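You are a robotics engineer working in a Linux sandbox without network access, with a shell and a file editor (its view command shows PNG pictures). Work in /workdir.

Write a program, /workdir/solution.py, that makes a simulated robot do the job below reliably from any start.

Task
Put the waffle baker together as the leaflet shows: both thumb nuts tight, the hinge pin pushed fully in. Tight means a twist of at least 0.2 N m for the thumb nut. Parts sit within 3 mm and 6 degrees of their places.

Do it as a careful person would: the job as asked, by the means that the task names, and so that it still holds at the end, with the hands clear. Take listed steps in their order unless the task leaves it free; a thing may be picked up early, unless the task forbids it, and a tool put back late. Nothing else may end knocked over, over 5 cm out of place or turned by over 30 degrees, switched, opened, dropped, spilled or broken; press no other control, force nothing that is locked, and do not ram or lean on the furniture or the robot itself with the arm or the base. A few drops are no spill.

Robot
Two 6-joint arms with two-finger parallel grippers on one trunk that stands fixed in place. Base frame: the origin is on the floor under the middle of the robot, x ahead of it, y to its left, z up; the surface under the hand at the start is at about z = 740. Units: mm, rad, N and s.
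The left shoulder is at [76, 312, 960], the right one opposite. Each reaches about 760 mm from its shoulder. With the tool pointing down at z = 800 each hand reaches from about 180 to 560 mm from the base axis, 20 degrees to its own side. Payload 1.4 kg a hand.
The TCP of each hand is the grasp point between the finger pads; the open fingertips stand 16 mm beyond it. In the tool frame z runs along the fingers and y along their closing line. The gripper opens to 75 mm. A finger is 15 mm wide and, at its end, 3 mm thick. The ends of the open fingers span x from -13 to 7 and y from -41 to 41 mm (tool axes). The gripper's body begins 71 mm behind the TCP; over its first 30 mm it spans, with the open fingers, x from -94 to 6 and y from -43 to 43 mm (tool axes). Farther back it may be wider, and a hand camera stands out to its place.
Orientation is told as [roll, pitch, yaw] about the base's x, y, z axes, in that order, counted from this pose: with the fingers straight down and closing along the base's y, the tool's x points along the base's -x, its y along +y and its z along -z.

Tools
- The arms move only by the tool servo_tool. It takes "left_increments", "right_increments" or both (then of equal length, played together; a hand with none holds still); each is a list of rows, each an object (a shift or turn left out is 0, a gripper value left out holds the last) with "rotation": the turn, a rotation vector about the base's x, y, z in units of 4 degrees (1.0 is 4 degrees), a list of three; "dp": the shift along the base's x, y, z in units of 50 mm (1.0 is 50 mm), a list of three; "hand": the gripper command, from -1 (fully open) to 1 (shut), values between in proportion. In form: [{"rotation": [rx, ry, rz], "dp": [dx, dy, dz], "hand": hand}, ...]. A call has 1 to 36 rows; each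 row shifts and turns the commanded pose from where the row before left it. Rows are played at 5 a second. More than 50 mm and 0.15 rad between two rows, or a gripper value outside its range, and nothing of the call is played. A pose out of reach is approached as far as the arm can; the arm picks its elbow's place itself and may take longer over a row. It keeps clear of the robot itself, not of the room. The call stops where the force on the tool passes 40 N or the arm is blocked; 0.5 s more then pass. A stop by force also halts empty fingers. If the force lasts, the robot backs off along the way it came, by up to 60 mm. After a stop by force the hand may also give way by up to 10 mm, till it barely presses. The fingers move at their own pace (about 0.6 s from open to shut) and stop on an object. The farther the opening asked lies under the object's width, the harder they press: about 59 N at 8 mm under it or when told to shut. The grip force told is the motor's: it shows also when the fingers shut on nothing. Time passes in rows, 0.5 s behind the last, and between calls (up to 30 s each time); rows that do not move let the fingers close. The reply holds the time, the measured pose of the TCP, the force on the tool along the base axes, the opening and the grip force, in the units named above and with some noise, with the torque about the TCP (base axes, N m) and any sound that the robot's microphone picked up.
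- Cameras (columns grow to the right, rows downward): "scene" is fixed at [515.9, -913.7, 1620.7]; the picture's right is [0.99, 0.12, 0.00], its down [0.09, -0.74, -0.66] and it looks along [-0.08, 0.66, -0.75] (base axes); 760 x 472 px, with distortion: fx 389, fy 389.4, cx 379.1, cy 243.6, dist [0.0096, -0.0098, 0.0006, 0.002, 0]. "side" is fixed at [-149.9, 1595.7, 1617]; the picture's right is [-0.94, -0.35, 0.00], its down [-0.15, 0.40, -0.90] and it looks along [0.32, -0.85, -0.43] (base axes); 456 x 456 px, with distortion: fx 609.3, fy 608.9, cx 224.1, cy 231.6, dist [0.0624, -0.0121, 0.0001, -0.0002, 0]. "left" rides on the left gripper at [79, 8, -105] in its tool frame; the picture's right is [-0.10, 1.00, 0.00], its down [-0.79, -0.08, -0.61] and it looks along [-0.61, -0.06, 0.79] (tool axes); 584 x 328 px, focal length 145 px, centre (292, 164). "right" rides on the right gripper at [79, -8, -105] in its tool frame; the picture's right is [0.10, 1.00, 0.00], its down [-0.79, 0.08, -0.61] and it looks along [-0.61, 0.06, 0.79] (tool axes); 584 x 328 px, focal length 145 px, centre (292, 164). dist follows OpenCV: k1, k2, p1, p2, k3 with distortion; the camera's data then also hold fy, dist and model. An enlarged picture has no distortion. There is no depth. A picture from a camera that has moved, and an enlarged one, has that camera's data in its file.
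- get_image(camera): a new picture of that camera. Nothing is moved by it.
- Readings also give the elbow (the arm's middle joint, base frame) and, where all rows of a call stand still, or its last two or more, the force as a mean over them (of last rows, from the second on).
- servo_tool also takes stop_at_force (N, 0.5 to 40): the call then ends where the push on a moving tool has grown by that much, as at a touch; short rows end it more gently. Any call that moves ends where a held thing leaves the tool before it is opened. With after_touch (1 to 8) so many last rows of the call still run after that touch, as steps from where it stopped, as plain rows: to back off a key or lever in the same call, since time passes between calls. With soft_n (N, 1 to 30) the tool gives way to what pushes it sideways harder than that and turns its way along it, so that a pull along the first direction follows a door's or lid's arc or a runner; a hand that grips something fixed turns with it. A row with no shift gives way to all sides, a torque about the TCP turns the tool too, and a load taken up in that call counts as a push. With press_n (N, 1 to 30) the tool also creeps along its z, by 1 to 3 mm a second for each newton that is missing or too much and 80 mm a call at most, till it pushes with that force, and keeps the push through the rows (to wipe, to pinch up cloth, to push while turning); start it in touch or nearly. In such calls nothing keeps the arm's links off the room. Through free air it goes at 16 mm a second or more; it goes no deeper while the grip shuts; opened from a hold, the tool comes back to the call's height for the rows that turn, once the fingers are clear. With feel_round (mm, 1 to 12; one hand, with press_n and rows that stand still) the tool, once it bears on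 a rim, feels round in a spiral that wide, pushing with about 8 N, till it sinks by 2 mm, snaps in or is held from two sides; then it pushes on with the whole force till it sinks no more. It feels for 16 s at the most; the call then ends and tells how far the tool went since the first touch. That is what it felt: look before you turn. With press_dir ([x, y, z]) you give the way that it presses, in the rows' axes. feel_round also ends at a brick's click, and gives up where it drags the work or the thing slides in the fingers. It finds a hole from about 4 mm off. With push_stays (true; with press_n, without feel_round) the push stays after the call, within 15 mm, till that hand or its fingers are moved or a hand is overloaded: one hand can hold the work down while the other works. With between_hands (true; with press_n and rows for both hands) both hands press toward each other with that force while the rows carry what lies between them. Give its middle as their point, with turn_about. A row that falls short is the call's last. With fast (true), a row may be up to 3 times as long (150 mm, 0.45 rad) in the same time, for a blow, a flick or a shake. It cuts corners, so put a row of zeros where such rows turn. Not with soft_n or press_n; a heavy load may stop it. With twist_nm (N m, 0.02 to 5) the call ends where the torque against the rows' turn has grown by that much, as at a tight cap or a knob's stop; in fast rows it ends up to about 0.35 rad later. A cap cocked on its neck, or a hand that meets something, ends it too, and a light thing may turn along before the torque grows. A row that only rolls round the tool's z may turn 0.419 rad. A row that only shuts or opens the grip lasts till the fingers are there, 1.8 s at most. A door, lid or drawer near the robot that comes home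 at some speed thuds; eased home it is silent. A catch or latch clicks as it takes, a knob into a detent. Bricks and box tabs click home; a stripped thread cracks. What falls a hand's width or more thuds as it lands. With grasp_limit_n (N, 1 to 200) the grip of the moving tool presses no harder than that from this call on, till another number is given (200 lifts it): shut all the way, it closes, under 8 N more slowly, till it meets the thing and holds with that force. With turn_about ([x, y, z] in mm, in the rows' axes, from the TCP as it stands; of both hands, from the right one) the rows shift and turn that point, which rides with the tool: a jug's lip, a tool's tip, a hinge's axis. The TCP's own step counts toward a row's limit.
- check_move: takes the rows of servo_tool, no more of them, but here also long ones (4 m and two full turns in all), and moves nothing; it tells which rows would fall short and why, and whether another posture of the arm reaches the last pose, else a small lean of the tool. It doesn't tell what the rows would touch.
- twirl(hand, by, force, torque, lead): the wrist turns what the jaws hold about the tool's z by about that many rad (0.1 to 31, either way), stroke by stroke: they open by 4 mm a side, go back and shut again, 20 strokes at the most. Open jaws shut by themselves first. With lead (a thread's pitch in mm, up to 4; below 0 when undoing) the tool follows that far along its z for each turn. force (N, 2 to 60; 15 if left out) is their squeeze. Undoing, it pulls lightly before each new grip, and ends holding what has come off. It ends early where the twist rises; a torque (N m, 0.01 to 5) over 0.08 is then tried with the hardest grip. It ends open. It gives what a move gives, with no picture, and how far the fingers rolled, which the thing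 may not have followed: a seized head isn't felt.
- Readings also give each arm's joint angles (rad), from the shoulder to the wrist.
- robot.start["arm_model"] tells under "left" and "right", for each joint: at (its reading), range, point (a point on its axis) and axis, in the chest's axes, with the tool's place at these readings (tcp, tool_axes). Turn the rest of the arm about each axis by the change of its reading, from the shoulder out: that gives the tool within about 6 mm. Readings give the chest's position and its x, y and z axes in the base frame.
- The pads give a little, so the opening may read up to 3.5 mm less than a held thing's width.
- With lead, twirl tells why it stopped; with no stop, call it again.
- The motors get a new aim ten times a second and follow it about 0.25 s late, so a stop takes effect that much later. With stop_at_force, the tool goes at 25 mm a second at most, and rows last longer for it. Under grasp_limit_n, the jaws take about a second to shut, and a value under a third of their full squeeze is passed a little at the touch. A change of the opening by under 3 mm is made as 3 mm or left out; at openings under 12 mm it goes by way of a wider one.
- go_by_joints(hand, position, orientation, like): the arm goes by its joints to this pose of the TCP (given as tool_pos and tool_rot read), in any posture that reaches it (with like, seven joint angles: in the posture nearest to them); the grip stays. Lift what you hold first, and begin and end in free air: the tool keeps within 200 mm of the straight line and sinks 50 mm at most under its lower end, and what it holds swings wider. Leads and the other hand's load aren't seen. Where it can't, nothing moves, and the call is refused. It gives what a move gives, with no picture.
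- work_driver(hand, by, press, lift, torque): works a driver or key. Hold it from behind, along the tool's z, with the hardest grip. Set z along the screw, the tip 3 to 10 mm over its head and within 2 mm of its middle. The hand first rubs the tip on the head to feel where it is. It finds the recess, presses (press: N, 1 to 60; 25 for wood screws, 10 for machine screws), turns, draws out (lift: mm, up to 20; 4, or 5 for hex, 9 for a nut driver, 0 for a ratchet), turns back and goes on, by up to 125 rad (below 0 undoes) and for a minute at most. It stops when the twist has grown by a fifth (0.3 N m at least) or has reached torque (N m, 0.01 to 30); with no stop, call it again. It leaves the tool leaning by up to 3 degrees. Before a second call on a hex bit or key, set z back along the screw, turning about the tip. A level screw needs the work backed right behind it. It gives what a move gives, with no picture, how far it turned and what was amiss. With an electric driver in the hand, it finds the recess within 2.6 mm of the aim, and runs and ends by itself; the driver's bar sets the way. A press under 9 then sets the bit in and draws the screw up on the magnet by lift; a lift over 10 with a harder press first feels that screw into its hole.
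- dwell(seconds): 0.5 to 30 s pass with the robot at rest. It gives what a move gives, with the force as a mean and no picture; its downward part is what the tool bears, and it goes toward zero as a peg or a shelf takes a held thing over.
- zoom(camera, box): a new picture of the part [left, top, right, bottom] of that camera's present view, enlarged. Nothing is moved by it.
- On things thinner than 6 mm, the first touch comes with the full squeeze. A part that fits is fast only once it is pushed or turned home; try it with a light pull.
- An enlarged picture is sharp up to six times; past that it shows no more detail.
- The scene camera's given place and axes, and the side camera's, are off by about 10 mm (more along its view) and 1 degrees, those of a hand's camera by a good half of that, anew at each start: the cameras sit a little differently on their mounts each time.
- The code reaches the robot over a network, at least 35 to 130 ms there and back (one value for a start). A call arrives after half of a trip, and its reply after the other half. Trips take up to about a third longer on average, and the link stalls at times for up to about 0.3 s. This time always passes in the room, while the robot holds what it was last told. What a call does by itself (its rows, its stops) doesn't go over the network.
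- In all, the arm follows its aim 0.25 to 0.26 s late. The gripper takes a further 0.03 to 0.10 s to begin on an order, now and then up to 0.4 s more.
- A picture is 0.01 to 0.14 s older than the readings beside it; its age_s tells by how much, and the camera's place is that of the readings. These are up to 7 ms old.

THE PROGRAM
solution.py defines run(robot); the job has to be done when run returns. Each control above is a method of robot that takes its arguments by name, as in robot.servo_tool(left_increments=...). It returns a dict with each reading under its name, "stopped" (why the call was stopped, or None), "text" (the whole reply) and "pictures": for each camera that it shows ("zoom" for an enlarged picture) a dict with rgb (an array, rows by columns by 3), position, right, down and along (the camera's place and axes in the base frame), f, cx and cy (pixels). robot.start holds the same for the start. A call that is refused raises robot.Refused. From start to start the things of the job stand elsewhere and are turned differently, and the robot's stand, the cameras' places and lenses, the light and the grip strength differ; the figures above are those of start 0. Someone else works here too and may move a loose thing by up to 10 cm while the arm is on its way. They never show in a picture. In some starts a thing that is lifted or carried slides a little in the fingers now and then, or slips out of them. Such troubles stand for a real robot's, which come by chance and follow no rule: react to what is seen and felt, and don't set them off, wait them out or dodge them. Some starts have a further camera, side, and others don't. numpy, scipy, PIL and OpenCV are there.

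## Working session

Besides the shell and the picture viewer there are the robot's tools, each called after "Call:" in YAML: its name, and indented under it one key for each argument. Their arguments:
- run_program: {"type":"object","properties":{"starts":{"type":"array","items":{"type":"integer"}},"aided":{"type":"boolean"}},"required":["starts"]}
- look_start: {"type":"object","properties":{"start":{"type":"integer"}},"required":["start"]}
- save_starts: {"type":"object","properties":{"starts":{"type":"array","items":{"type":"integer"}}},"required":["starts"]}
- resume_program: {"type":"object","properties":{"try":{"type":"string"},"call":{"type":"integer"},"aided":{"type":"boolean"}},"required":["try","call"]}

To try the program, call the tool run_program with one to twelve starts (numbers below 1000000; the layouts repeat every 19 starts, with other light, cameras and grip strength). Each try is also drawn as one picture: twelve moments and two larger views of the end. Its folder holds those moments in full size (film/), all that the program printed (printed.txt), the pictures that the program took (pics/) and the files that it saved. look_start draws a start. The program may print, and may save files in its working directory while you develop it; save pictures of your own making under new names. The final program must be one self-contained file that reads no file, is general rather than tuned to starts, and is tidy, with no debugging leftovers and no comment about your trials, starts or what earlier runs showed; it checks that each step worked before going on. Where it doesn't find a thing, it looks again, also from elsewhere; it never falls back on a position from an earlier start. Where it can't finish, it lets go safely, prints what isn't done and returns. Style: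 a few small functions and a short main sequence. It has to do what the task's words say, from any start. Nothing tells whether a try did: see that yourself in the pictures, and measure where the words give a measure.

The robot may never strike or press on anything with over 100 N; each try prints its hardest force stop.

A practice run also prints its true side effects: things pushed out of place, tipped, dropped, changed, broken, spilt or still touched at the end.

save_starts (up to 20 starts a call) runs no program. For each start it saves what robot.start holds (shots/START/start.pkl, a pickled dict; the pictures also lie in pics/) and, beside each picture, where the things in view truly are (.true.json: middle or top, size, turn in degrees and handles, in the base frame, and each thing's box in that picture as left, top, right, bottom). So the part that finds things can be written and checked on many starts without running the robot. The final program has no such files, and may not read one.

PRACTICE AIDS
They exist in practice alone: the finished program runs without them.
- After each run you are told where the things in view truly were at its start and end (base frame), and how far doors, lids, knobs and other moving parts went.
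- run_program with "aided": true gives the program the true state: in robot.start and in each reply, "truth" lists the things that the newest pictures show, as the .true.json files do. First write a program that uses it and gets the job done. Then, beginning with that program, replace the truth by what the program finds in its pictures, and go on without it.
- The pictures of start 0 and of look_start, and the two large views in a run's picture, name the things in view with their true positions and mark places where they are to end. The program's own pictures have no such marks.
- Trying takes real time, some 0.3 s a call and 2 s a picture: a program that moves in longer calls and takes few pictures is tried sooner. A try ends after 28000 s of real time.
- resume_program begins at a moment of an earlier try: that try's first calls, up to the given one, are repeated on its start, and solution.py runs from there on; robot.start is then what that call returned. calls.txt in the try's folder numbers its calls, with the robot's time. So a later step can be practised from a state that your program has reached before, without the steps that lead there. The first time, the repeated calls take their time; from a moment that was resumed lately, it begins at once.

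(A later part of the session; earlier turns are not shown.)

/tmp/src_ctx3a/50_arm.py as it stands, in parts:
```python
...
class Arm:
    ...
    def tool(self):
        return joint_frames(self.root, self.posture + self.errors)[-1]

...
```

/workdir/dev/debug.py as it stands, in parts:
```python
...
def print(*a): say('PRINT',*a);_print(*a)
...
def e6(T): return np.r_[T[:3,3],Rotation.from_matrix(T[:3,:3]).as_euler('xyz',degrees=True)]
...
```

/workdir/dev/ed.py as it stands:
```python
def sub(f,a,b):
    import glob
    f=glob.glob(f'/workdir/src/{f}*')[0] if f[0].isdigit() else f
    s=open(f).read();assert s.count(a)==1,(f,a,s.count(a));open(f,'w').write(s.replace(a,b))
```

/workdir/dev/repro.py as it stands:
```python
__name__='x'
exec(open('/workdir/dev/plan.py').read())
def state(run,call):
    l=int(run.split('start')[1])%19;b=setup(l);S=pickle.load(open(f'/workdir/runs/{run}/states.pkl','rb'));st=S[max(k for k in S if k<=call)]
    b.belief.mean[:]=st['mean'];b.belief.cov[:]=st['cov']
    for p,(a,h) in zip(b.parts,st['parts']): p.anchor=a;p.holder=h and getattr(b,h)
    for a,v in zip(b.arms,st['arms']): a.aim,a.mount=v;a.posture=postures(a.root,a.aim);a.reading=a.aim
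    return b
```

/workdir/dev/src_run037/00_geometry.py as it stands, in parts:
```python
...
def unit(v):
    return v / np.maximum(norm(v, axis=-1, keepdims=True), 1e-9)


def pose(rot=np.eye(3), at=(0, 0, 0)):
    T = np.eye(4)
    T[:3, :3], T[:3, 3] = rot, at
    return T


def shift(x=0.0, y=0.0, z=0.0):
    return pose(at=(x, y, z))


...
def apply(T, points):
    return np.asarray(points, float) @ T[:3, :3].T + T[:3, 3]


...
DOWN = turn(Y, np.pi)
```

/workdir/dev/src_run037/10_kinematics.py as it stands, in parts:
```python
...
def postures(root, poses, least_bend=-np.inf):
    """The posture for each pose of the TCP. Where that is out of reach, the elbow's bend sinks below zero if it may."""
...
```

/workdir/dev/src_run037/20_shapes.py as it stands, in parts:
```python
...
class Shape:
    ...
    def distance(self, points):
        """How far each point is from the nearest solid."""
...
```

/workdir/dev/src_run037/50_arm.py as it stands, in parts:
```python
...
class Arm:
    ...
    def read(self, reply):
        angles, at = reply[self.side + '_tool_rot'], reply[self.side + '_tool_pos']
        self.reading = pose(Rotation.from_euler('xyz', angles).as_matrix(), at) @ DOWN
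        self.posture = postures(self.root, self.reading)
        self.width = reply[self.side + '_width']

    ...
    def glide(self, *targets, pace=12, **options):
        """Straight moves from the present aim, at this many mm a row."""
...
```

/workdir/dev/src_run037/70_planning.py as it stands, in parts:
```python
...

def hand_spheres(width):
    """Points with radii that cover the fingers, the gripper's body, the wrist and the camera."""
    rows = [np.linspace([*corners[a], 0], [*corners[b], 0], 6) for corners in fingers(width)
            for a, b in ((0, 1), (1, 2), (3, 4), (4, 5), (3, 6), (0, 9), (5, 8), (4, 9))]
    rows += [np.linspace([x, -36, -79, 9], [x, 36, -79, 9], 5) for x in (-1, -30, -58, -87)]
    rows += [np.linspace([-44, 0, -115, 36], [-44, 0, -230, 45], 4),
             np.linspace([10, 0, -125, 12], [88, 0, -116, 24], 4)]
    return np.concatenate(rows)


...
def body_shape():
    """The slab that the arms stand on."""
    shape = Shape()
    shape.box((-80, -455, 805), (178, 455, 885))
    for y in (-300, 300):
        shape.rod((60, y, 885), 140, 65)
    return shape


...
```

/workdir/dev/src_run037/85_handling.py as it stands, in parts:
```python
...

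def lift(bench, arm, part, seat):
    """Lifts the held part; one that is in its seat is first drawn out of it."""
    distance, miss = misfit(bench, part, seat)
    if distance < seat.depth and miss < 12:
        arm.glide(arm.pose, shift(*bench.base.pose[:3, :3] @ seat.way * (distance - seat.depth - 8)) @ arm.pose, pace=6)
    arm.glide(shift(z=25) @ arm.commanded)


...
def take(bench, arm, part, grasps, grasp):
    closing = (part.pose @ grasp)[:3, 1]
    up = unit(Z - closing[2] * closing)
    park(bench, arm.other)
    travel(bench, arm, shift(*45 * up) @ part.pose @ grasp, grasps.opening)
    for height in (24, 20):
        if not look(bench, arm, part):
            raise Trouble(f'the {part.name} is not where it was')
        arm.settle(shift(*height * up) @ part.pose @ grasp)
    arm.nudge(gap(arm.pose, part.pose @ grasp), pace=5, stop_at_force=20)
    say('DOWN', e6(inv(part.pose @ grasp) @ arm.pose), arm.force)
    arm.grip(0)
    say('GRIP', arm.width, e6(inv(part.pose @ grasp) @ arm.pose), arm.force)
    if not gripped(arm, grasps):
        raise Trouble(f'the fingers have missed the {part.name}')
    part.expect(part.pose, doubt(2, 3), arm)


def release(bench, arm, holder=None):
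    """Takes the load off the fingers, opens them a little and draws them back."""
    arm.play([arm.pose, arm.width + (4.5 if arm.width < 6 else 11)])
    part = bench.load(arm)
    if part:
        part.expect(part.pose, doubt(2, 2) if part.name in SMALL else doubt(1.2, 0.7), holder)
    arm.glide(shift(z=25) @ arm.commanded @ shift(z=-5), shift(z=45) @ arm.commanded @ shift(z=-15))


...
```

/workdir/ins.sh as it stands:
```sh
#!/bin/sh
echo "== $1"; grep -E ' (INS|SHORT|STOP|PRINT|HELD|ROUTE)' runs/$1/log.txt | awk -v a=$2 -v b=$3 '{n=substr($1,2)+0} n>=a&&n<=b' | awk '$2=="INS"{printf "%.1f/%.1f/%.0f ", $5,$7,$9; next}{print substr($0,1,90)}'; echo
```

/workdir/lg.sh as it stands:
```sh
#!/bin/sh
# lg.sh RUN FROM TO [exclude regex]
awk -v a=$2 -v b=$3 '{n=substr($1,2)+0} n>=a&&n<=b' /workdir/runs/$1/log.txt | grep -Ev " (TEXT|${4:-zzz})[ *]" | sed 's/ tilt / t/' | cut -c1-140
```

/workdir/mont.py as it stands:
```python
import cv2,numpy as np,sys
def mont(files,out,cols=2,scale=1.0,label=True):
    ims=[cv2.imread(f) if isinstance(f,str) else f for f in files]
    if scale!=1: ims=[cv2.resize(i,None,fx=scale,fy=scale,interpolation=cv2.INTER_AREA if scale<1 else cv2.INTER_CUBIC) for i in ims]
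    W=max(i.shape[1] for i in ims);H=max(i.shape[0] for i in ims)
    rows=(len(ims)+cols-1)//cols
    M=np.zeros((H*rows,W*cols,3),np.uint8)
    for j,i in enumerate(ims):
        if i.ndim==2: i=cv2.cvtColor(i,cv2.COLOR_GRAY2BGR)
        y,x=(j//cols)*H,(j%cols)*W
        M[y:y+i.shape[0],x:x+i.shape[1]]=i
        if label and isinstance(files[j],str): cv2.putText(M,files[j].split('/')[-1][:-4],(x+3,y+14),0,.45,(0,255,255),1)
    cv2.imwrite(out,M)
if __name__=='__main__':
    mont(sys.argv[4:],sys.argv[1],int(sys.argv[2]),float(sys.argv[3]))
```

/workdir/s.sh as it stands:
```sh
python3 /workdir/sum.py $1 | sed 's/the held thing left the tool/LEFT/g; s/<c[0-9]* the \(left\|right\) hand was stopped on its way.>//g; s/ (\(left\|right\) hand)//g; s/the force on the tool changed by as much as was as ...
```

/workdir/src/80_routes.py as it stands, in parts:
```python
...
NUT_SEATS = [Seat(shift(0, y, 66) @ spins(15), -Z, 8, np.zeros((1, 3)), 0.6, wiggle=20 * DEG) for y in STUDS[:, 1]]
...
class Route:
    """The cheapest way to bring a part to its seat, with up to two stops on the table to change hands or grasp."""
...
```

Call:
run_program:
  starts: [1901,1904,1907,1908,1913,1914,1917,1915,1912,1902,1916,1903]

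```text
start 1901: the program ran to its end; ended at 1137 s after 648 calls; force stops 0; side effects: none; picture: runs/038_start1901/film.png
truly, at the start (base frame, mm): waffle baker base middle [562.0, 92.0, 784.0], turned -84.0 degrees; drip ring middle [468.0, 320.0, 750.0], turned -81.0 degrees; waffle grid middle [576.0, -355.0, 749.0], turned 23.0 degrees; waffle baker lid middle [521.0, -133.0, 770.0], turned 91.0 degrees; hinge pin middle [534.0, 486.0, 747.0], turned 115.0 degrees; thumb nut middle [451.0, 492.0, 757.0], turned -172.0 degrees; thumb nut middle [299.0, 570.0, 749.0], turned 100.0 degrees; small parts board middle [401.0, 502.0, 748.0], turned -86.0 degrees; letter l tile middle [493.0, -645.0, 775.0], turned -86.0 degrees; letter f tile middle [563.0, -639.0, 775.0], turned -86.0 degrees; letter l tile middle [498.0, -701.0, 775.0], turned -86.0 degrees; letter h tile middle [567.0, -695.0, 775.0], turned -86.0 degrees
truly, at the end (base frame, mm): waffle baker base middle [562.0, 92.0, 784.0], turned -84.0 degrees; drip ring middle [578.0, 94.0, 772.0], turned -32.0 degrees; waffle grid middle [578.0, 94.0, 799.0], turned -84.0 degrees; waffle baker lid middle [594.0, 96.0, 833.0], turned -84.0 degrees; hinge pin middle [675.0, 95.0, 817.0], turned -85.0 degrees; thumb nut middle [589.0, -5.0, 809.0], turned 164.0 degrees; thumb nut middle [567.0, 194.0, 809.0], turned -14.0 degrees; small parts board middle [401.0, 502.0, 748.0], turned -86.0 degrees; letter l tile middle [493.0, -645.0, 775.0], turned -86.0 degrees; letter f tile middle [563.0, -639.0, 775.0], turned -86.0 degrees; letter l tile middle [498.0, -701.0, 775.0], turned -86.0 degrees; letter h tile middle [567.0, -695.0, 775.0], turned -86.0 degrees; letter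 a tile middle [633.0, -634.0, 775.0], turned -86.0 degrees; letter m tile middle [502.0, -756.0, 775.0], turned -86.0 degrees; tile holder middle [567.0, -695.0, 749.0], turned -86.0 degrees
Mishap: the fingers have missed the grid.
Mishap: the fingers have missed the grid.
Mishap: the nut has slipped.
Mishap: the nut is not where it was.
Mishap: stopped in row 6 (left hand): the held thing left the tool.
The waffle baker is together.

start 1904: the program ran to its end; ended at 970 s after 577 calls; force stops 0; side effects: none; picture: runs/038_start1904/film.png
truly, at the start (base frame, mm): waffle baker base middle [534.0, 9.0, 784.0], turned -91.0 degrees; drip ring middle [386.0, 254.0, 750.0], turned -8.0 degrees; waffle grid middle [451.0, -433.0, 749.0], turned -110.0 degrees; waffle baker lid middle [415.0, -207.0, 770.0], turned -91.0 degrees; hinge pin middle [430.0, 487.0, 747.0], turned 96.0 degrees; thumb nut middle [341.0, 506.0, 749.0], turned 21.0 degrees; thumb nut middle [351.0, 383.0, 749.0], turned -165.0 degrees; small parts board middle [496.0, 492.0, 748.0], turned -95.0 degrees
truly, at the end (base frame, mm): waffle baker base middle [534.0, 9.0, 784.0], turned -91.0 degrees; drip ring middle [550.0, 9.0, 772.0], turned -129.0 degrees; waffle grid middle [551.0, 8.0, 799.0], turned -91.0 degrees; waffle baker lid middle [566.0, 8.0, 833.0], turned -92.0 degrees; hinge pin middle [646.0, -4.0, 817.0], turned -93.0 degrees; thumb nut middle [552.0, 109.0, 809.0], turned -33.0 degrees; thumb nut middle [548.0, -91.0, 809.0], turned 63.0 degrees; small parts board middle [496.0, 492.0, 748.0], turned -95.0 degrees; letter l tile middle [397.0, -704.0, 775.0], turned -92.0 degrees; letter f tile middle [467.0, -706.0, 775.0],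 turned -92.0 degrees; letter l tile middle [396.0, -760.0, 775.0], turned -92.0 degrees; letter a tile middle [537.0, -709.0, 775.0], turned -92.0 degrees; letter h tile middle [466.0, -762.0, 775.0], turned -92.0 degrees
Mishap: the nut has not gone in.
The waffle baker is together.

start 1907: the program ran to its end; ended at 914 s after 556 calls; force stops 0; side effects: none; picture: runs/038_start1907/film.png
truly, at the start (base frame, mm): waffle baker base middle [528.0, 38.0, 784.0], turned -99.0 degrees; drip ring middle [500.0, 276.0, 750.0], turned -96.0 degrees; waffle grid middle [420.0, -373.0, 749.0], turned 177.0 degrees; waffle baker lid middle [474.0, -189.0, 770.0], turned -95.0 degrees; hinge pin middle [397.0, 416.0, 747.0], turned -176.0 degrees; thumb nut middle [285.0, 314.0, 749.0], turned -68.0 degrees; thumb nut middle [638.0, 445.0, 749.0], turned 152.0 degrees; letter l tile middle [376.0, -681.0, 775.0], turned -95.0 degrees; small parts board middle [500.0, 467.0, 748.0], turned -95.0 degrees; letter f tile middle [445.0, -687.0, 775.0], turned -95.0 degrees; letter l tile middle [371.0, -737.0, 775.0], turned -95.0 degrees; letter a tile middle [515.0, -693.0, 775.0], turned -95.0 degrees; letter h tile middle [440.0, -743.0, 775.0], turned -95.0 degrees; tile holder middle [440.0, -743.0, 749.0], turned -95.0 degrees; letter m tile middle [366.0, -793.0, 775.0], turned -95.0 degrees; letter e tile middle [510.0, -749.0, 775.0], turned -95.0 degrees
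truly, at the end (base frame, mm): waffle baker base middle [526.0, 36.0, 784.0], turned -99.0 degrees; drip ring middle [541.0, 33.0, 772.0], turned -123.0 degrees; waffle grid middle [541.0, 35.0, 799.0], turned -99.0 degrees; waffle baker lid middle [558.0, 31.0, 833.0], turned -100.0 degrees; hinge pin middle [636.0, 8.0, 817.0], turned -101.0 degrees; thumb nut middle [526.0, -65.0, 809.0], turned -53.0 degrees; thumb nut middle [558.0, 132.0, 809.0], turned 100.0 degrees; small parts board middle [500.0, 467.0, 748.0], turned -95.0 degrees; letter l tile middle [376.0, -681.0, 775.0], turned -95.0 degrees; letter f tile middle [445.0, -687.0, 775.0], turned -95.0 degrees; letter l tile middle [371.0, -737.0, 775.0], turned -95.0 degrees; letter h tile middle [440.0, -743.0, 775.0], turned -95.0 degrees; letter a tile middle [515.0, -693.0, 775.0], turned -95.0 degrees; letter m tile middle [366.0, -793.0, 775.0], turned -95.0 degrees; tile holder middle [440.0, -743.0, 749.0], turned -95.0 degrees
Mishap: stopped in row 10 (left hand): the held thing left the tool.
The waffle baker is together.

start 1908: the program ran to its end; ended at 874 s after 503 calls; force stops 0; side effects: none; picture: runs/038_start1908/film.png
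truly, at the start (base frame, mm): waffle baker base middle [527.0, 68.0, 784.0], turned -95.0 degrees; drip ring middle [520.0, 316.0, 750.0], turned -96.0 degrees; waffle grid middle [577.0, -454.0, 749.0], turned -166.0 degrees; waffle baker lid middle [434.0, -173.0, 770.0], turned -76.0 degrees; hinge pin middle [436.0, 527.0, 747.0], turned -111.0 degrees; thumb nut middle [675.0, 468.0, 749.0], turned 106.0 degrees; thumb nut middle [301.0, 439.0, 749.0], turned 167.0 degrees; small parts board middle [531.0, 506.0, 748.0], turned -97.0 degrees
truly, at the end (base frame, mm): waffle baker base middle [527.0, 68.0, 784.0], turned -95.0 degrees; drip ring middle [543.0, 68.0, 772.0], turned -103.0 degrees; waffle grid middle [544.0, 66.0, 799.0], turned -95.0 degrees; waffle baker lid middle [559.0, 65.0, 833.0], turned -95.0 degrees; hinge pin middle [639.0, 48.0, 817.0], turned -95.0 degrees; thumb nut middle [552.0, 167.0, 809.0], turned 23.0 degrees; thumb nut middle [534.0, -33.0, 809.0], turned 150.0 degrees; letter l tile middle [375.0, -639.0, 775.0], turned -97.0 degrees; letter f tile middle [444.0, -647.0, 775.0], turned -97.0 degrees; small parts board middle [531.0, 506.0, 748.0], turned -97.0 degrees; letter l tile middle [368.0, -695.0, 775.0], turned -97.0 degrees; letter h tile middle [438.0, -703.0, 775.0], turned -97.0 degrees; letter a tile middle [514.0, -655.0, 775.0], turned -97.0 degrees; tile holder middle [438.0, -703.0, 749.0], turned -97.0 degrees; letter m tile middle [362.0, -750.0, 775.0], turned -97.0 degrees; letter e tile middle [507.0, -711.0, 775.0], turned -97.0 degrees
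The waffle baker is together.

start 1913: the program ran to its end; ended at 995 s after 599 calls; force stops 0; side effects: none; picture: runs/038_start1913/film.png
truly, at the start (base frame, mm): waffle baker base middle [540.0, 107.0, 784.0], turned -81.0 degrees; drip ring middle [370.0, 328.0, 750.0], turned -170.0 degrees; waffle grid middle [559.0, -398.0, 749.0], turned 131.0 degrees; waffle baker lid middle [537.0, -123.0, 770.0], turned 102.0 degrees; hinge pin middle [303.0, 590.0, 747.0], turned -28.0 degrees; thumb nut middle [288.0, 461.0, 749.0], turned 143.0 degrees; thumb nut middle [656.0, 590.0, 749.0], turned -18.0 degrees; small parts board middle [423.0, 526.0, 748.0], turned -84.0 degrees; letter l tile middle [519.0, -625.0, 775.0], turned -84.0 degrees; letter f tile middle [589.0, -618.0, 775.0], turned -84.0 degrees; letter l tile middle [525.0, -681.0, 775.0], turned -84.0 degrees
truly, at the end (base frame, mm): waffle baker base middle [539.0, 107.0, 784.0], turned -81.0 degrees; drip ring middle [556.0, 110.0, 772.0], turned 77.0 degrees; waffle grid middle [555.0, 109.0, 799.0], turned -81.0 degrees; waffle baker lid middle [570.0, 112.0, 833.0], turned -81.0 degrees; hinge pin middle [653.0, 115.0, 817.0], turned -81.0 degrees; thumb nut middle [570.0, 11.0, 809.0], turned -5.0 degrees; thumb nut middle [540.0, 209.0, 809.0], turned -63.0 degrees; small parts board middle [423.0, 526.0, 748.0], turned -84.0 degrees; letter l tile middle [519.0, -625.0, 775.0], turned -84.0 degrees; letter l tile middle [525.0, -681.0, 775.0], turned -84.0 degrees; letter f tile middle [589.0, -618.0, 775.0], turned -84.0 degrees; letter h tile middle [594.0, -673.0, 775.0], turned -84.0 degrees; letter m tile middle [531.0, -736.0, 775.0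], turned -84.0 degrees
Mishap: the grid is not where it was.
Mishap: the grid has slipped.
The waffle baker is together.

start 1914: the program ran to its end; ended at 1010 s after 583 calls; force stops 0; side effects: none; picture: runs/038_start1914/film.png
truly, at the start (base frame, mm): waffle baker base middle [578.0, 28.0, 784.0], turned -84.0 degrees; drip ring middle [589.0, 276.0, 750.0], turned -179.0 degrees; waffle grid middle [527.0, -441.0, 749.0], turned -13.0 degrees; waffle baker lid middle [511.0, -210.0, 770.0], turned -95.0 degrees; hinge pin middle [369.0, 399.0, 747.0], turned 165.0 degrees; thumb nut middle [367.0, 321.0, 749.0], turned 180.0 degrees; thumb nut middle [240.0, 462.0, 749.0], turned 169.0 degrees; small parts board middle [464.0, 459.0, 748.0], turned -86.0 degrees; letter l tile middle [511.0, -695.0, 775.0], turned -86.0 degrees; letter f tile middle [581.0, -691.0, 775.0], turned -86.0 degrees; letter l tile middle [515.0, -751.0, 775.0], turned -86.0 degrees
truly, at the end (base frame, mm): waffle baker base middle [578.0, 28.0, 784.0], turned -84.0 degrees; drip ring middle [594.0, 30.0, 772.0], turned 171.0 degrees; waffle grid middle [595.0, 31.0, 799.0], turned 96.0 degrees; waffle baker lid middle [611.0, 32.0, 833.0], turned -84.0 degrees; hinge pin middle [691.0, 31.0, 817.0], turned -84.0 degrees; thumb nut middle [605.0, -69.0, 809.0], turned 171.0 degrees; thumb nut middle [583.0, 130.0, 809.0], turned 38.0 degrees; small parts board middle [464.0, 459.0, 748.0], turned -86.0 degrees; letter l tile middle [511.0, -695.0, 775.0], turned -86.0 degrees
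Mishap: the grid has slipped.
The waffle baker is together.

start 1917: the program ran to its end; ended at 969 s after 555 calls; force stops 0; side effects: none; picture: runs/038_start1917/film.png
truly, at the start (base frame, mm): waffle baker base middle [546.0, 23.0, 784.0], turned -100.0 degrees; drip ring middle [595.0, 260.0, 750.0], turned -97.0 degrees; waffle grid middle [480.0, -447.0, 749.0], turned -25.0 degrees; waffle baker lid middle [520.0, -200.0, 770.0], turned -97.0 degrees; hinge pin middle [479.0, 532.0, 747.0], turned 123.0 degrees; thumb nut middle [443.0, 442.0, 749.0], turned -99.0 degrees; thumb nut middle [417.0, 339.0, 749.0], turned 139.0 degrees; letter l tile middle [406.0, -689.0, 775.0], turned -97.0 degrees; letter f tile middle [476.0, -697.0, 775.0], turned -97.0 degrees; letter l tile middle [400.0, -744.0, 775.0], turned -97.0 degrees; letter h tile middle [469.0, -753.0, 775.0], turned -97.0 degrees; small parts board middle [565.0, 455.0, 748.0], turned -97.0 degrees; letter a tile middle [545.0, -705.0, 775.0], turned -97.0 degrees; tile holder middle [469.0, -753.0, 749.0], turned -97.0 degrees; letter m tile middle [393.0, -800.0, 775.0], turned -97.0 degrees
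truly, at the end (base frame, mm): waffle baker base middle [546.0, 23.0, 784.0], turned -100.0 degrees; drip ring middle [562.0, 20.0, 772.0], turned -122.0 degrees; waffle grid middle [563.0, 20.0, 799.0], turned -100.0 degrees; waffle baker lid middle [578.0, 19.0, 833.0], turned -100.0 degrees; hinge pin middle [655.0, -7.0, 817.0], turned -102.0 degrees; thumb nut middle [579.0, 119.0, 809.0], turned 141.0 degrees; thumb nut middle [544.0, -78.0, 809.0], turned 130.0 degrees; letter l tile middle [406.0, -689.0, 775.0], turned -97.0 degrees; small parts board middle [565.0, 455.0, 748.0], turned -97.0 degrees; letter f tile middle [476.0, -697.0, 775.0], turned -97.0 degrees; letter l tile middle [400.0, -744.0, 775.0], turned -97.0 degrees; letter h tile middle [469.0, -753.0, 775.0], turned -97.0 degrees; letter a tile middle [545.0, -705.0, 775.0], turned -97.0 degrees; tile holder middle [469.0, -753.0, 749.0], turned -97.0 degrees; letter m tile middle [393.0, -800.0, 775.0], turned -97.0 degrees
Mishap: the lid has slipped.
The waffle baker is together.

start 1915: the program ran to its end; ended at 936 s after 541 calls; force stops 0; side effects: none; picture: runs/038_start1915/film.png
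truly, at the start (base frame, mm): waffle baker base middle [590.0, -26.0, 784.0], turned -87.0 degrees; drip ring middle [534.0, 213.0, 750.0], turned -92.0 degrees; waffle grid middle [428.0, -488.0, 749.0], turned -126.0 degrees; waffle baker lid middle [563.0, -266.0, 770.0], turned -93.0 degrees; hinge pin middle [539.0, 347.0, 747.0], turned -137.0 degrees; thumb nut middle [651.0, 504.0, 749.0], turned -135.0 degrees; thumb nut middle [410.0, 34.0, 749.0], turned 138.0 degrees; small parts board middle [450.0, 403.0, 748.0], turned -91.0 degrees; letter l tile middle [458.0, -747.0, 775.0], turned -92.0 degrees; letter l tile middle [457.0, -803.0, 775.0], turned -92.0 degrees; letter f tile middle [528.0, -749.0, 775.0], turned -92.0 degrees
truly, at the end (base frame, mm): waffle baker base middle [590.0, -26.0, 784.0], turned -87.0 degrees; drip ring middle [607.0, -25.0, 772.0], turned -148.0 degrees; waffle grid middle [607.0, -25.0, 799.0], turned -86.0 degrees; waffle baker lid middle [622.0, -25.0, 833.0], turned -86.0 degrees; hinge pin middle [704.0, -29.0, 817.0], turned -87.0 degrees; thumb nut middle [600.0, 75.0, 809.0], turned 147.0 degrees; thumb nut middle [612.0, -125.0, 809.0], turned 140.0 degrees; small parts board middle [450.0, 403.0, 748.0], turned -91.0 degrees; letter l tile middle [458.0, -747.0, 775.0], turned -92.0 degrees
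Mishap: the grid has slipped.
The waffle baker is together.

start 1912: the program ran to its end; ended at 892 s after 503 calls; force stops 0; side effects: none; picture: runs/038_start1912/film.png
truly, at the start (base frame, mm): waffle baker base middle [517.0, 33.0, 784.0], turned -95.0 degrees; drip ring middle [555.0, 295.0, 750.0], turned -91.0 degrees; waffle grid middle [551.0, -504.0, 749.0], turned 137.0 degrees; waffle baker lid middle [570.0, -242.0, 770.0], turned -72.0 degrees; hinge pin middle [587.0, 604.0, 748.0], turned -82.0 degrees; thumb nut middle [338.0, 482.0, 749.0], turned -119.0 degrees; thumb nut middle [317.0, 212.0, 749.0], turned -132.0 degrees; letter l tile middle [462.0, -692.0, 775.0], turned -89.0 degrees; small parts board middle [547.0, 515.0, 748.0], turned -96.0 degrees; letter f tile middle [532.0, -691.0, 775.0], turned -89.0 degrees; letter l tile middle [463.0, -748.0, 775.0], turned -89.0 degrees; letter h tile middle [533.0, -747.0, 775.0], turned -89.0 degrees
truly, at the end (base frame, mm): waffle baker base middle [517.0, 33.0, 784.0], turned -95.0 degrees; drip ring middle [535.0, 32.0, 772.0], turned -97.0 degrees; waffle grid middle [534.0, 31.0, 799.0], turned 85.0 degrees; waffle baker lid middle [550.0, 30.0, 833.0], turned -95.0 degrees; hinge pin middle [629.0, 13.0, 817.0], turned -96.0 degrees; thumb nut middle [542.0, 131.0, 809.0], turned -122.0 degrees; thumb nut middle [525.0, -68.0, 809.0], turned 162.0 degrees; small parts board middle [547.0, 515.0, 748.0], turned -96.0 degrees; letter l tile middle [462.0, -692.0, 775.0], turned -89.0 degrees; letter f tile middle [532.0, -691.0, 775.0], turned -89.0 degrees; letter l tile middle [463.0, -748.0, 775.0], turned -89.0 degrees
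Mishap: the grid is not where it was.
The waffle baker is together.

start 1902: the program ran to its end; ended at 696 s after 287 calls; force stops 0; side effects: none; picture: runs/038_start1902/film.png
truly, at the start (base frame, mm): waffle baker base middle [501.0, 76.0, 784.0], turned -89.0 degrees; drip ring middle [471.0, 313.0, 750.0], turned -89.0 degrees; waffle grid middle [666.0, -379.0, 749.0], turned 93.0 degrees; waffle baker lid middle [547.0, -153.0, 770.0], turned -93.0 degrees; hinge pin middle [430.0, 504.0, 755.0], turned -82.0 degrees; thumb nut middle [199.0, 314.0, 749.0], turned -15.0 degrees; thumb nut middle [593.0, 228.0, 749.0], turned -3.0 degrees; small parts board middle [449.0, 503.0, 748.0], turned -98.0 degrees
truly, at the end (base frame, mm): waffle baker base middle [501.0, 76.0, 784.0], turned -89.0 degrees; drip ring middle [516.0, 76.0, 772.0], turned -165.0 degrees; waffle grid middle [517.0, 76.0, 799.0], turned 91.0 degrees; waffle baker lid middle [547.0, -153.0, 770.0], turned -93.0 degrees; hinge pin middle [430.0, 504.0, 755.0], turned -82.0 degrees; thumb nut middle [181.0, 304.0, 753.0], turned -59.0 degrees; thumb nut middle [593.0, 228.0, 749.0], turned -3.0 degrees; small parts board middle [449.0, 503.0, 748.0], turned -98.0 degrees; letter l tile middle [438.0, -650.0, 775.0], turned -89.0 degrees; letter f tile middle [508.0, -648.0, 775.0], turned -89.0 degrees; letter l tile middle [439.0, -706.0, 775.0], turned -89.0 degrees; letter h tile middle [509.0, -704.0, 775.0], turned -89.0 degrees; letter a tile middle [578.0, -647.0, 775.0], turned -89.0 degrees; letter m tile middle [440.0, -762.0, 775.0], turned -89.0 degrees; tile holder middle [509.0, -704.0, 749.0], turned -89.0 degrees; letter e tile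 middle [579.0, -703.0, 775.0], turned -89.0 degrees
Mishap: the grid is not where it was.
Mishap: the nut has slipped.
Mishap: there is no room for the left hand.
Mishap: there is no room for the left hand.
Mishap: there is no room for the left hand.
Mishap: there is no room for the left hand.
Mishap: there is no room for the left hand.
Mishap: there is no room for the left hand.
Mishap: there is no room for the left hand.
Mishap: there is no room for the left hand.
Mishap: there is no room for the left hand.
Mishap: there is no room for the left hand.
Mishap: there is no room for the left hand.
Mishap: there is no room for the left hand.
Mishap: there is no room for the left hand.
Giving up, as the nut could not be fitted. Not done: left thumb nut, right thumb nut, lid, hinge pin.

start 1916: the program ran to its end; ended at 1062 s after 615 calls; force stops 0; side effects: none; picture: runs/038_start1916/film.png
truly, at the start (base frame, mm): waffle baker base middle [567.0, 96.0, 784.0], turned -90.0 degrees; drip ring middle [504.0, 326.0, 750.0], turned -88.0 degrees; waffle grid middle [575.0, -422.0, 749.0], turned -63.0 degrees; waffle baker lid middle [525.0, -146.0, 770.0], turned -83.0 degrees; hinge pin middle [331.0, 579.0, 747.0], turned 70.0 degrees; thumb nut middle [664.0, 328.0, 749.0], turned 88.0 degrees; thumb nut middle [389.0, 464.0, 757.0], turned -94.0 degrees; small parts board middle [383.0, 523.0, 748.0], turned -114.0 degrees; letter l tile middle [512.0, -638.0, 775.0], turned -88.0 degrees; letter l tile middle [514.0, -694.0, 775.0], turned -88.0 degrees; letter f tile middle [582.0, -636.0, 775.0], turned -88.0 degrees
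truly, at the end (base frame, mm): waffle baker base middle [567.0, 96.0, 784.0], turned -90.0 degrees; drip ring middle [583.0, 95.0, 772.0], turned -118.0 degrees; waffle grid middle [584.0, 96.0, 799.0], turned 90.0 degrees; waffle baker lid middle [600.0, 96.0, 833.0], turned -90.0 degrees; hinge pin middle [680.0, 86.0, 817.0], turned -90.0 degrees; thumb nut middle [583.0, -4.0, 809.0], turned 28.0 degrees; thumb nut middle [583.0, 196.0, 809.0], turned 148.0 degrees; small parts board middle [383.0, 523.0, 748.0], turned -114.0 degrees; letter l tile middle [512.0, -638.0, 775.0], turned -88.0 degrees; letter l tile middle [514.0, -694.0, 775.0], turned -88.0 degrees; letter f tile middle [582.0, -636.0, 775.0], turned -88.0 degrees; letter h tile middle [584.0, -692.0, 775.0], turned -88.0 degrees; letter m tile middle [516.0, -750.0, 775.0], turned -88.0 degrees
Mishap: stopped in row 8 (left hand): the held thing left the tool.
The waffle baker is together.

start 1903: the program ran to its end; ended at 888 s after 485 calls; force stops 0; side effects: none; picture: runs/038_start1903/film.png
truly, at the start (base frame, mm): waffle baker base middle [536.0, 68.0, 784.0], turned -80.0 degrees; drip ring middle [385.0, 305.0, 750.0], turned -84.0 degrees; waffle grid middle [495.0, -383.0, 749.0], turned -177.0 degrees; waffle baker lid middle [453.0, -169.0, 770.0], turned -88.0 degrees; hinge pin middle [502.0, 498.0, 747.0], turned 22.0 degrees; thumb nut middle [527.0, 240.0, 749.0], turned 180.0 degrees; thumb nut middle [654.0, 265.0, 749.0], turned 78.0 degrees; small parts board middle [422.0, 516.0, 748.0], turned -107.0 degrees
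truly, at the end (base frame, mm): waffle baker base middle [536.0, 68.0, 784.0], turned -80.0 degrees; drip ring middle [553.0, 70.0, 772.0], turned -12.0 degrees; waffle grid middle [553.0, 70.0, 799.0], turned -80.0 degrees; waffle baker lid middle [568.0, 74.0, 833.0], turned -79.0 degrees; hinge pin middle [650.0, 78.0, 817.0], turned -79.0 degrees; thumb nut middle [569.0, -28.0, 809.0], turned 136.0 degrees; thumb nut middle [535.0, 169.0, 809.0], turned 56.0 degrees; small parts board middle [422.0, 517.0, 748.0], turned -107.0 degrees; letter l tile middle [455.0, -672.0, 775.0], turned -87.0 degrees; letter f tile middle [525.0, -668.0, 775.0], turned -87.0 degrees; letter l tile middle [458.0, -728.0, 775.0], turned -87.0 degrees; letter h tile middle [528.0, -724.0, 775.0], turned -87.0 degrees; letter a tile middle [595.0, -664.0, 775.0], turned -87.0 degrees; letter m tile middle [462.0, -784.0, 775.0], turned -87.0 degrees
The waffle baker is together.
```

```bash
cd /workdir; ./s.sh 038 | grep -E 'start19(01|02|04|07)' | cut -c1-700; ./lg.sh 038_start1902 150 230 | grep -E 'ROUTE|DOWN|GRIP|HELD|STOP|PRINT| nut' | cut -c1-130 | head -24
```

```text
038_start1901: | c34 RING l i12 d-0.1 p3 s(0.0,0.7) | c88 GRID r <c100 the fingers have missed the grid.> | c110 GRID r <c121 the fingers have missed the grid.> | c131 GRID r | c149 GRID l i12 d0.2 p0 s(0.2,0.4) | c204 NUT l <c216 row 3: LEFT> <c216 the nut has slipped.> | c225 NUT l <c227 the nut is not where it was.> | c238 NUT l i10 d0.3 p1 s(0.4,0.5) screw l20 t19 | c339 NUT l | c357 NUT r i13 d0.2 p0 s(0.1,0.2) screw r17 t22 | c475 LID r | c493 LID l <c505 row 6: LEFT> <c505 stopped in row 6: LEFT.> | c515 LID l i8 d0.9 p4 s(0.5,1.0) | c561 PIN l | c582 PIN r i11 d-1.1 p3 s(0.6,1.1) h(0.6,0.2) <c647 together.>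 [c648 cpu169 real1353 pics260 clk1136]
038_start1902: | c46 RING l i10 d0.4 p1 s(0.1,0.6) | c97 GRID r <c100 the grid is not where it was.> | c110 GRID r i9 d0.4 p4 s(0.3,0.8) | c156 NUT l <c167 row 3: LEFT> <c167 the nut has slipped.> | c176 NUT l <c176 there is no room for the left hand.> | c185 NUT l <c185 there is no room for the left hand.> | c194 NUT l <c194 there is no room for the left hand.> | c203 NUT l <c203 there is no room for the left hand.> | c212 NUT l <c212 there is no room for the left hand.> | c221 NUT l <c221 there is no room for the left hand.> | c230 NUT l <c230 there is no room for the left hand.> | c239 NUT l <c239 there is no room for the left hand.> | c248 NUT l <c248 there is no room for the left hand.>
038_start1904: | c34 RING l i12 d0.3 p3 s(0.1,0.6) | c89 GRID r i10 d0.2 p0 s(0.1,1.3) | c141 NUT l i23 d8.4 p9 <c232 the nut has not gone in.> | c248 NUT l i10 d0.5 p2 s(0.3,0.6) screw l20 t18 <c346 row 6: LEFT> t1 | c348 NUT l i9 d-0.0 p1 s(0.1,0.1) screw r20 t19 | c446 LID r i9 d0.6 p2 s(0.6,1.5) | c492 PIN l | c513 PIN r i11 d-0.3 p2 s(0.2,1.0) h(-0.0,0.3) <c576 together.> [c577 cpu126 real1237 pics267 clk970]
038_start1907: | c41 RING l <c52 row 10: LEFT> <c52 stopped in row 10: LEFT.> | c61 RING l i10 d0.3 p4 s(0.4,1.5) | c111 GRID r i9 d0.3 p9 s(0.3,1.3) | c160 NUT l i11 d0.2 p4 s(0.2,0.4) screw l20 t19 | c266 NUT l i16 d-0.1 p1 s(-0.0,0.1) screw r21 t23 | c399 LID r i11 d0.4 p2 s(0.2,0.7) | c451 PIN l | c471 PIN r | c492 PIN r i11 d0.4 p0 s(0.5,0.6) h(-0.3,0.2) <c555 together.> [c556 cpu124 real1237 pics242 clk913]
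c156 ROUTE nut left [-3.5 -2 25.6 0 35 30]
c159 o80 l nut q0.52 n56 inn [-1.6 -1.2 0.1 -0.1 0.1 -0.1] at [-317 246.2 -0.5 0 -0.1 -0.2] 
c162 o81 l nut q0.52 n56 inn [-0.2 0.5 -0.6 -0.1 -0.1 -0.1] at [-317 246.3 -0.6 0 -0.1 -0.2] 
c165 DOWN [1.1 0.3 -0.4 0.2 0.1 0.1] [-0.5 -0.8 2]
c166 GRIP 24.40 [1.1 0.3 -0.5 0.2 0.1 0.1] [-0.3 0.6 -0.6]
c167 STOP stopped in row 3 (left hand): the held thing left the tool; the commanded pose is now the measured one
c167 PRINT Mishap: the nut has slipped.
c174 o83 l nut q0.30 n87 inn [1.5 -0.5 1 0.9 -1.3 0] at [-325.9 243.2 12.7 129.7 90 -21.8] 
c176 o84 l nut q0.38 n87 inn [-1 -0.3 0.5 -0.5 0 -0.1] at [-326.1 243.2 12.7 134.3 90 -16.9] 
c176 ROUTE nut left [-16.1 0 12.4 180 50 0]
c176 PRINT Mishap: there is no room for the left hand.
c183 o86 l nut q0.32 n86 inn [0 -0.1 0.2 0.3 -0.1 0] at [-328.4 242 12.8 -177.5 89.9 31.7] 
c185 o87 l nut q0.37 n87 inn [-1.1 0 -0.9 0.3 0.1 0] at [-329 242.3 12.8 -177.3 89.9 31.9] 
c185 ROUTE nut left [-16.1 0 12.4 180 50 0]
c185 PRINT Mishap: there is no room for the left hand.
c192 o89 l nut q0.27 n70 inn [0.2 -1.8 0.1 -1.7 -0.1 0] at [-350.5 230.2 6 -1.5 50.9 21.5] 
c194 o90 l nut q0.37 n86 inn [-1.2 0.1 0.1 0.5 0 0] at [-328.5 241.4 12.9 -166.9 89.9 42.1] 
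c194 ROUTE nut left [-16.1 0 12.4 180 50 0]
c194 PRINT Mishap: there is no room for the left hand.
c201 o92 l nut q0.31 n70 inn [-1.7 0 3.6 -0.6 -0.2 0] at [-348.7 229.3 6.1 -0.5 50.9 29.4] 
c203 o93 l nut q0.36 n86 inn [-1.3 0.5 -1 0.6 0.1 0] at [-327.5 242.5 13 -159.2 89.9 49.6] 
c203 ROUTE nut left [-16.1 0 12.4 180 50 0]
c203 PRINT Mishap: there is no room for the left hand.
c210 o95 l nut q0.31 n86 inn [-0.1 -0.9 -0.4 0.7 -0.3 0] at [-326.1 243 13.1 -142.3 89.9 66.4] 
```

```bash
cd /workdir && cat > dev/x2.py <<'EOF'
exec(open('/workdir/dev/repro.py').read())
np.set_printoptions(precision=1)
for c in (176,212,257):
    b=state('038_start1902',c+1);p=b.nuts[0] if b.nuts[0].pose[0,3]<300 else b.nuts[1];p.mishaps=1
    r=Route(b,p,NUT_SEATS[0]);T=p.pose@r.grasp;print(e6(p.pose),e6(T@DOWN),r.grasps.thickness,postures(r.arm.root,T))
    S=hand_spheres(r.grasps.opening)
    for h in (0,10,20,30,45,70,100):
        P=apply(shift(z=h)@T,S[:,:3]);d=body_shape().distance(P)-S[:,3];print(h,d.min().round(1),S[d.argmin()],P[d.argmin()])
EOF
python3 dev/x2.py; python3 mont.py v/a.png 3 0.6 runs/038_start1902/o08[1-7].jpg
```

```text
[190, 312, 753, 0, 90, -150] [179, 306, 769, 0, 40, 29] 26 [ 0.3  0.7  2.   0.9 -0.1  0.2]
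0 2.9 [  3.   44.9 -46.    0. ] [180.9 358.4 806.4]
10 -0.9 [  3.8  38.2 -31.6   0. ] [175.5 347.7 805.9]
20 -5.1 [  4.2  34.9 -24.4   0. ] [172.9 342.4 810.6]
30 -7.8 [  4.6  31.5 -17.2   0. ] [170.2 337.  815.4]
45 -13.6 [ 7.2 21.9  0.4  0. ] [163.3 322.1 818.6]
70 -23.4 [ 7.  22.1 16.   0. ] [154.6 317.4 831.5]
100 -23.4 [ 7.  22.1 16.   0. ] [154.6 317.4 861.5]
[188, 311, 753, 0, 90, -150] [177, 305, 769, 0, 40, 30] 26 [ 0.3  0.7  2.   0.9 -0.1  0.2]
0 0.8 [  3.   44.9 -46.    0. ] [178.8 357.5 806.4]
10 -1.8 [  3.4  41.6 -38.8   0. ] [176.2 352.1 811.1]
20 -5.6 [  4.2  34.9 -24.4   0. ] [170.9 341.4 810.6]
30 -9.7 [  4.6  31.5 -17.2   0. ] [168.3 336.1 815.3]
45 -15.0 [ 5.4 27.  -4.8  0. ] [163.  327.9 821.4]
70 -25.2 [ 7.  22.1 16.   0. ] [152.8 316.4 831.5]
100 -23.5 [ 7.  22.1 16.   0. ] [152.8 316.4 861.5]
[188, 311, 753, 0, 90, -150] [177, 305, 769, 0, 40, 30] 26 [ 0.3  0.7  2.   0.9 -0.1  0.2]
0 0.8 [  3.   44.9 -46.    0. ] [178.8 357.4 806.4]
10 -1.9 [  3.4  41.6 -38.8   0. ] [176.1 352.1 811.1]
20 -5.6 [  4.2  34.9 -24.4   0. ] [170.9 341.4 810.6]
30 -9.8 [  4.6  31.5 -17.2   0. ] [168.2 336.  815.4]
45 -15.0 [ 5.4 27.  -4.8  0. ] [163.  327.8 821.4]
70 -25.2 [ 7.  22.1 16.   0. ] [152.8 316.4 831.5]
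100 -23.5 [ 7.  22.1 16.   0. ] [152.8 316.4 861.5]
```

View /workdir/v/a.png

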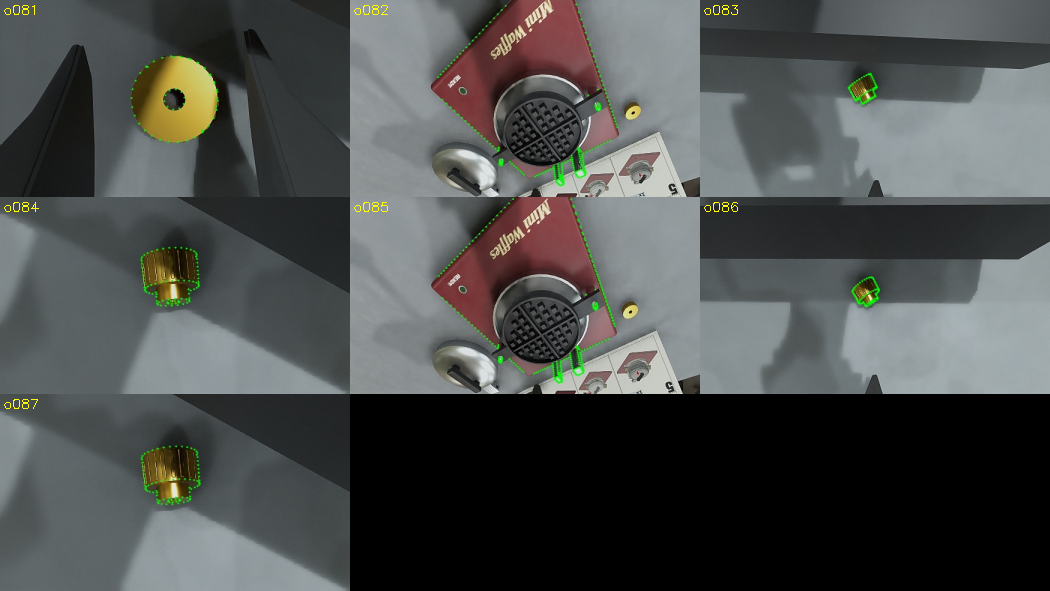

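```bash
cd /workdir && python3 - <<'EOF'
exec(open('/workdir/dev/ed.py').read())
sub('85', '''def lift(bench, arm, part, seat):''', '''def raised(tool, height):
    """The tool higher up in the plane of its fingers and, from 25 mm on, out from under the slab."""
    up, out = (way - (way @ tool[:3, 1]) * tool[:3, 1] for way in (Z, X))
    return shift(*height * unit(up) + min(height / 25, 1) * max(SLAB_EDGE + 48 - tool[0, 3], 0) * out) @ tool


def lift(bench, arm, part, seat):''')
sub('85', "    arm.glide(shift(z=25) @ arm.commanded)\n", "    arm.glide(raised(arm.commanded, 25))\n")
sub('85', '''    closing = (part.pose @ grasp)[:3, 1]
    up = unit(Z - closing[2] * closing)
''', '')
sub('85', "shift(*45 * up) @ part.pose @ grasp", "raised(part.pose @ grasp, 45)")
sub('85', "shift(*height * up) @ part.pose @ grasp", "raised(part.pose @ grasp, height)")
sub('85', "arm.glide(shift(z=25) @ arm.commanded @ shift(z=-5), shift(z=45) @ arm.commanded @ shift(z=-15))", "arm.glide(raised(arm.commanded, 25) @ shift(z=-5), raised(arm.commanded, 45) @ shift(z=-15))")
sub('70', '''def hand_spheres(width):''', '''SLAB_EDGE = 178


def hand_spheres(width):''')
sub('70', "(178, 455, 885)", "(SLAB_EDGE, 455, 885)")
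EOF
./lg.sh 038_start1901 88 146 | grep -E 'ROUTE|DOWN|GRIP|HELD|STOP|PRINT| grid' | cut -c1-120; ./ins.sh 038_start1904 141 240;  ./lg.sh 038_start1904 325 348 | grep -E 'TURN|STOP' | cut -c1-120
```

```text
c88 ROUTE grid right [20.5 0 27.4 0 -20 180]
c91 o48 r grid q0.60 n464 inn [7.1 0 -7.2 -1.4 -0.4 0.3] at [-42.7 -449.3 0.2 -0.1 0.1 107.9] 
c95 o49 r grid q0.63 n418 inn [0.1 1 0.5 -0.3 0.2 0] at [-44.1 -449.2 0.2 -0.1 0.1 108] 
c99 DOWN [-0.8 0.4 -3.3 0 -0.1 0.1] [4.2 0.4 4.6]
c100 GRIP 0.00 [-0.7 -0.9 -3.4 0.3 -0.1 -0.2] [-2.6 -0.1 3.4]
c100 PRINT Mishap: the fingers have missed the grid.
c108 o51 r grid q0.57 n505 inn [4.4 1.2 0.7 0.1 0.1 -0.6] at [-44.4 -442 0.5 0 0 -72.4] 
c110 o52 r grid q0.55 n504 inn [1.4 -1 -0.4 -0.2 -0.1 -0.7] at [-47 -446.7 0.3 0 0 107.5] 
c110 ROUTE grid right [-12.5 0 27.4 0 -20 180]
c112 o53 r grid q0.65 n451 inn [2.1 -6 -0.7 -0.8 -0.1 0.6] at [-45.4 -445.2 0.3 -0.1 0 108] 
c116 o54 r grid q0.64 n446 inn [0 -0.7 1.2 -0.3 0 0.1] at [-45.7 -445.2 0.4 -0.1 0 108] 
c120 DOWN [-0.5 1.2 -3.5 -0.1 -0.3 -0.3] [5 -0.6 4.4]
c121 GRIP 0.00 [-0.6 0.1 -3.5 0.1 -0.3 -0.5] [2.4 -0.1 3.4]
c121 PRINT Mishap: the fingers have missed the grid.
c129 o56 r grid q0.58 n505 inn [-0.4 -1.9 0.3 -0.1 -0.1 -0.6] at [-45.4 -444 0.4 0 0 107.6] 
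c131 o57 r grid q0.55 n504 inn [-1.3 -0.3 0.1 -0.2 0 -0.6] at [-47.7 -447.1 0.3 0 0 107.6] 
c131 ROUTE grid right [0 20.5 27.4 0 -20 -90]
c133 o58 r grid q0.53 n370 inn [1.8 1.8 -3.6 -0.1 -0.2 0.2] at [-49 -446.7 0 -0.1 0 107.6] 
c135 o59 r grid q0.54 n347 inn [-0.3 0.2 0 -0.2 0 0] at [-49.4 -446.8 -0.1 -0.2 0 107.6] 
c139 DOWN [-0.7 -0.2 0.2 0 0.1 -0.2] [-2.9 1.2 0.6]
c140 GRIP 3.40 [-1.1 -0.2 0.3 0.1 0 -0.1] [4 0.7 3.2]
c142 o60 r grid* q0.53 n306 inn [0.7 0.2 -0.4 -0.4 0.1 0] at [-55.5 -445.4 18.1 0.5 -0.6 107.4] 
c142 HELD 3.40 [-0.8 -1.3 0.4 0.4 0 0.1]
c144 o61 r grid* q0.50 n307 inn [0 0.1 0.1 0 0 0.1] at [-305.3 -60.8 27.3 0.3 0.8 -125.9] 
== 038_start1904
c141 ROUTE nut left [-3.9 2.2 22.4 0 -20 -30]
c155 HELD 24.50 [0.1 0.1 -0.4 -0.4 0 0.3]
27.6/6.6/0 12.9/4.4/0 8.2/9.7/0 6.5/13.2/0 9.4/12.7/0 8.1/10.7/0 8.2/10.8/0 8.3/10.9/2 8.2/10.8/2 8.2/10.7/3 8.4/10.7/4 8.3/10.8/5 8.4/10.8/6 8.2/10.5/7 8.3/10.6/8 8.4/10.7/9 8.7/11.3/2 8.5/11.1/3 8.4/10.9/4 8.4/11.0/6 8.5/11.1/7 8.3/10.8/7 8.4/11.0/9 c232 PRINT Mishap: the nut has not gone in.

c326 TURN 10 2.63 False -133.18 24.50 [-7 -23 6]
c328 TURN 11 2.26 False -133.19 24.50 [-6 -23 5]
c331 TURN 12 1.90 False -133.00 24.80 [1 -19 8]
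c333 TURN 13 1.53 False -132.53 24.50 [-4 28 2]
c335 TURN 14 1.17 False -132.87 24.80 [21 23 4]
c338 TURN 15 0.72 False -133.00 24.50 [-1 -23 10]
c340 STOP stopped in row 9 (left hand): the torque grew by the amount asked; the commanded pose is now the measured one
c340 TURN 16 0.35 True -57.06 24.20 [-9 -18 -20]
c343 STOP stopped in row 3 (left hand): the torque grew by the amount asked; the commanded pose is now the measured one
c343 TURN 17 0.16 True -7.77 24.50 [-25 -21 -39]
c346 STOP stopped in row 6 (left hand): the held thing left the tool; the commanded pose is now the measured one
c346 TURN 18 0.24 True -34.21 0.00 [4 -7 1]
```

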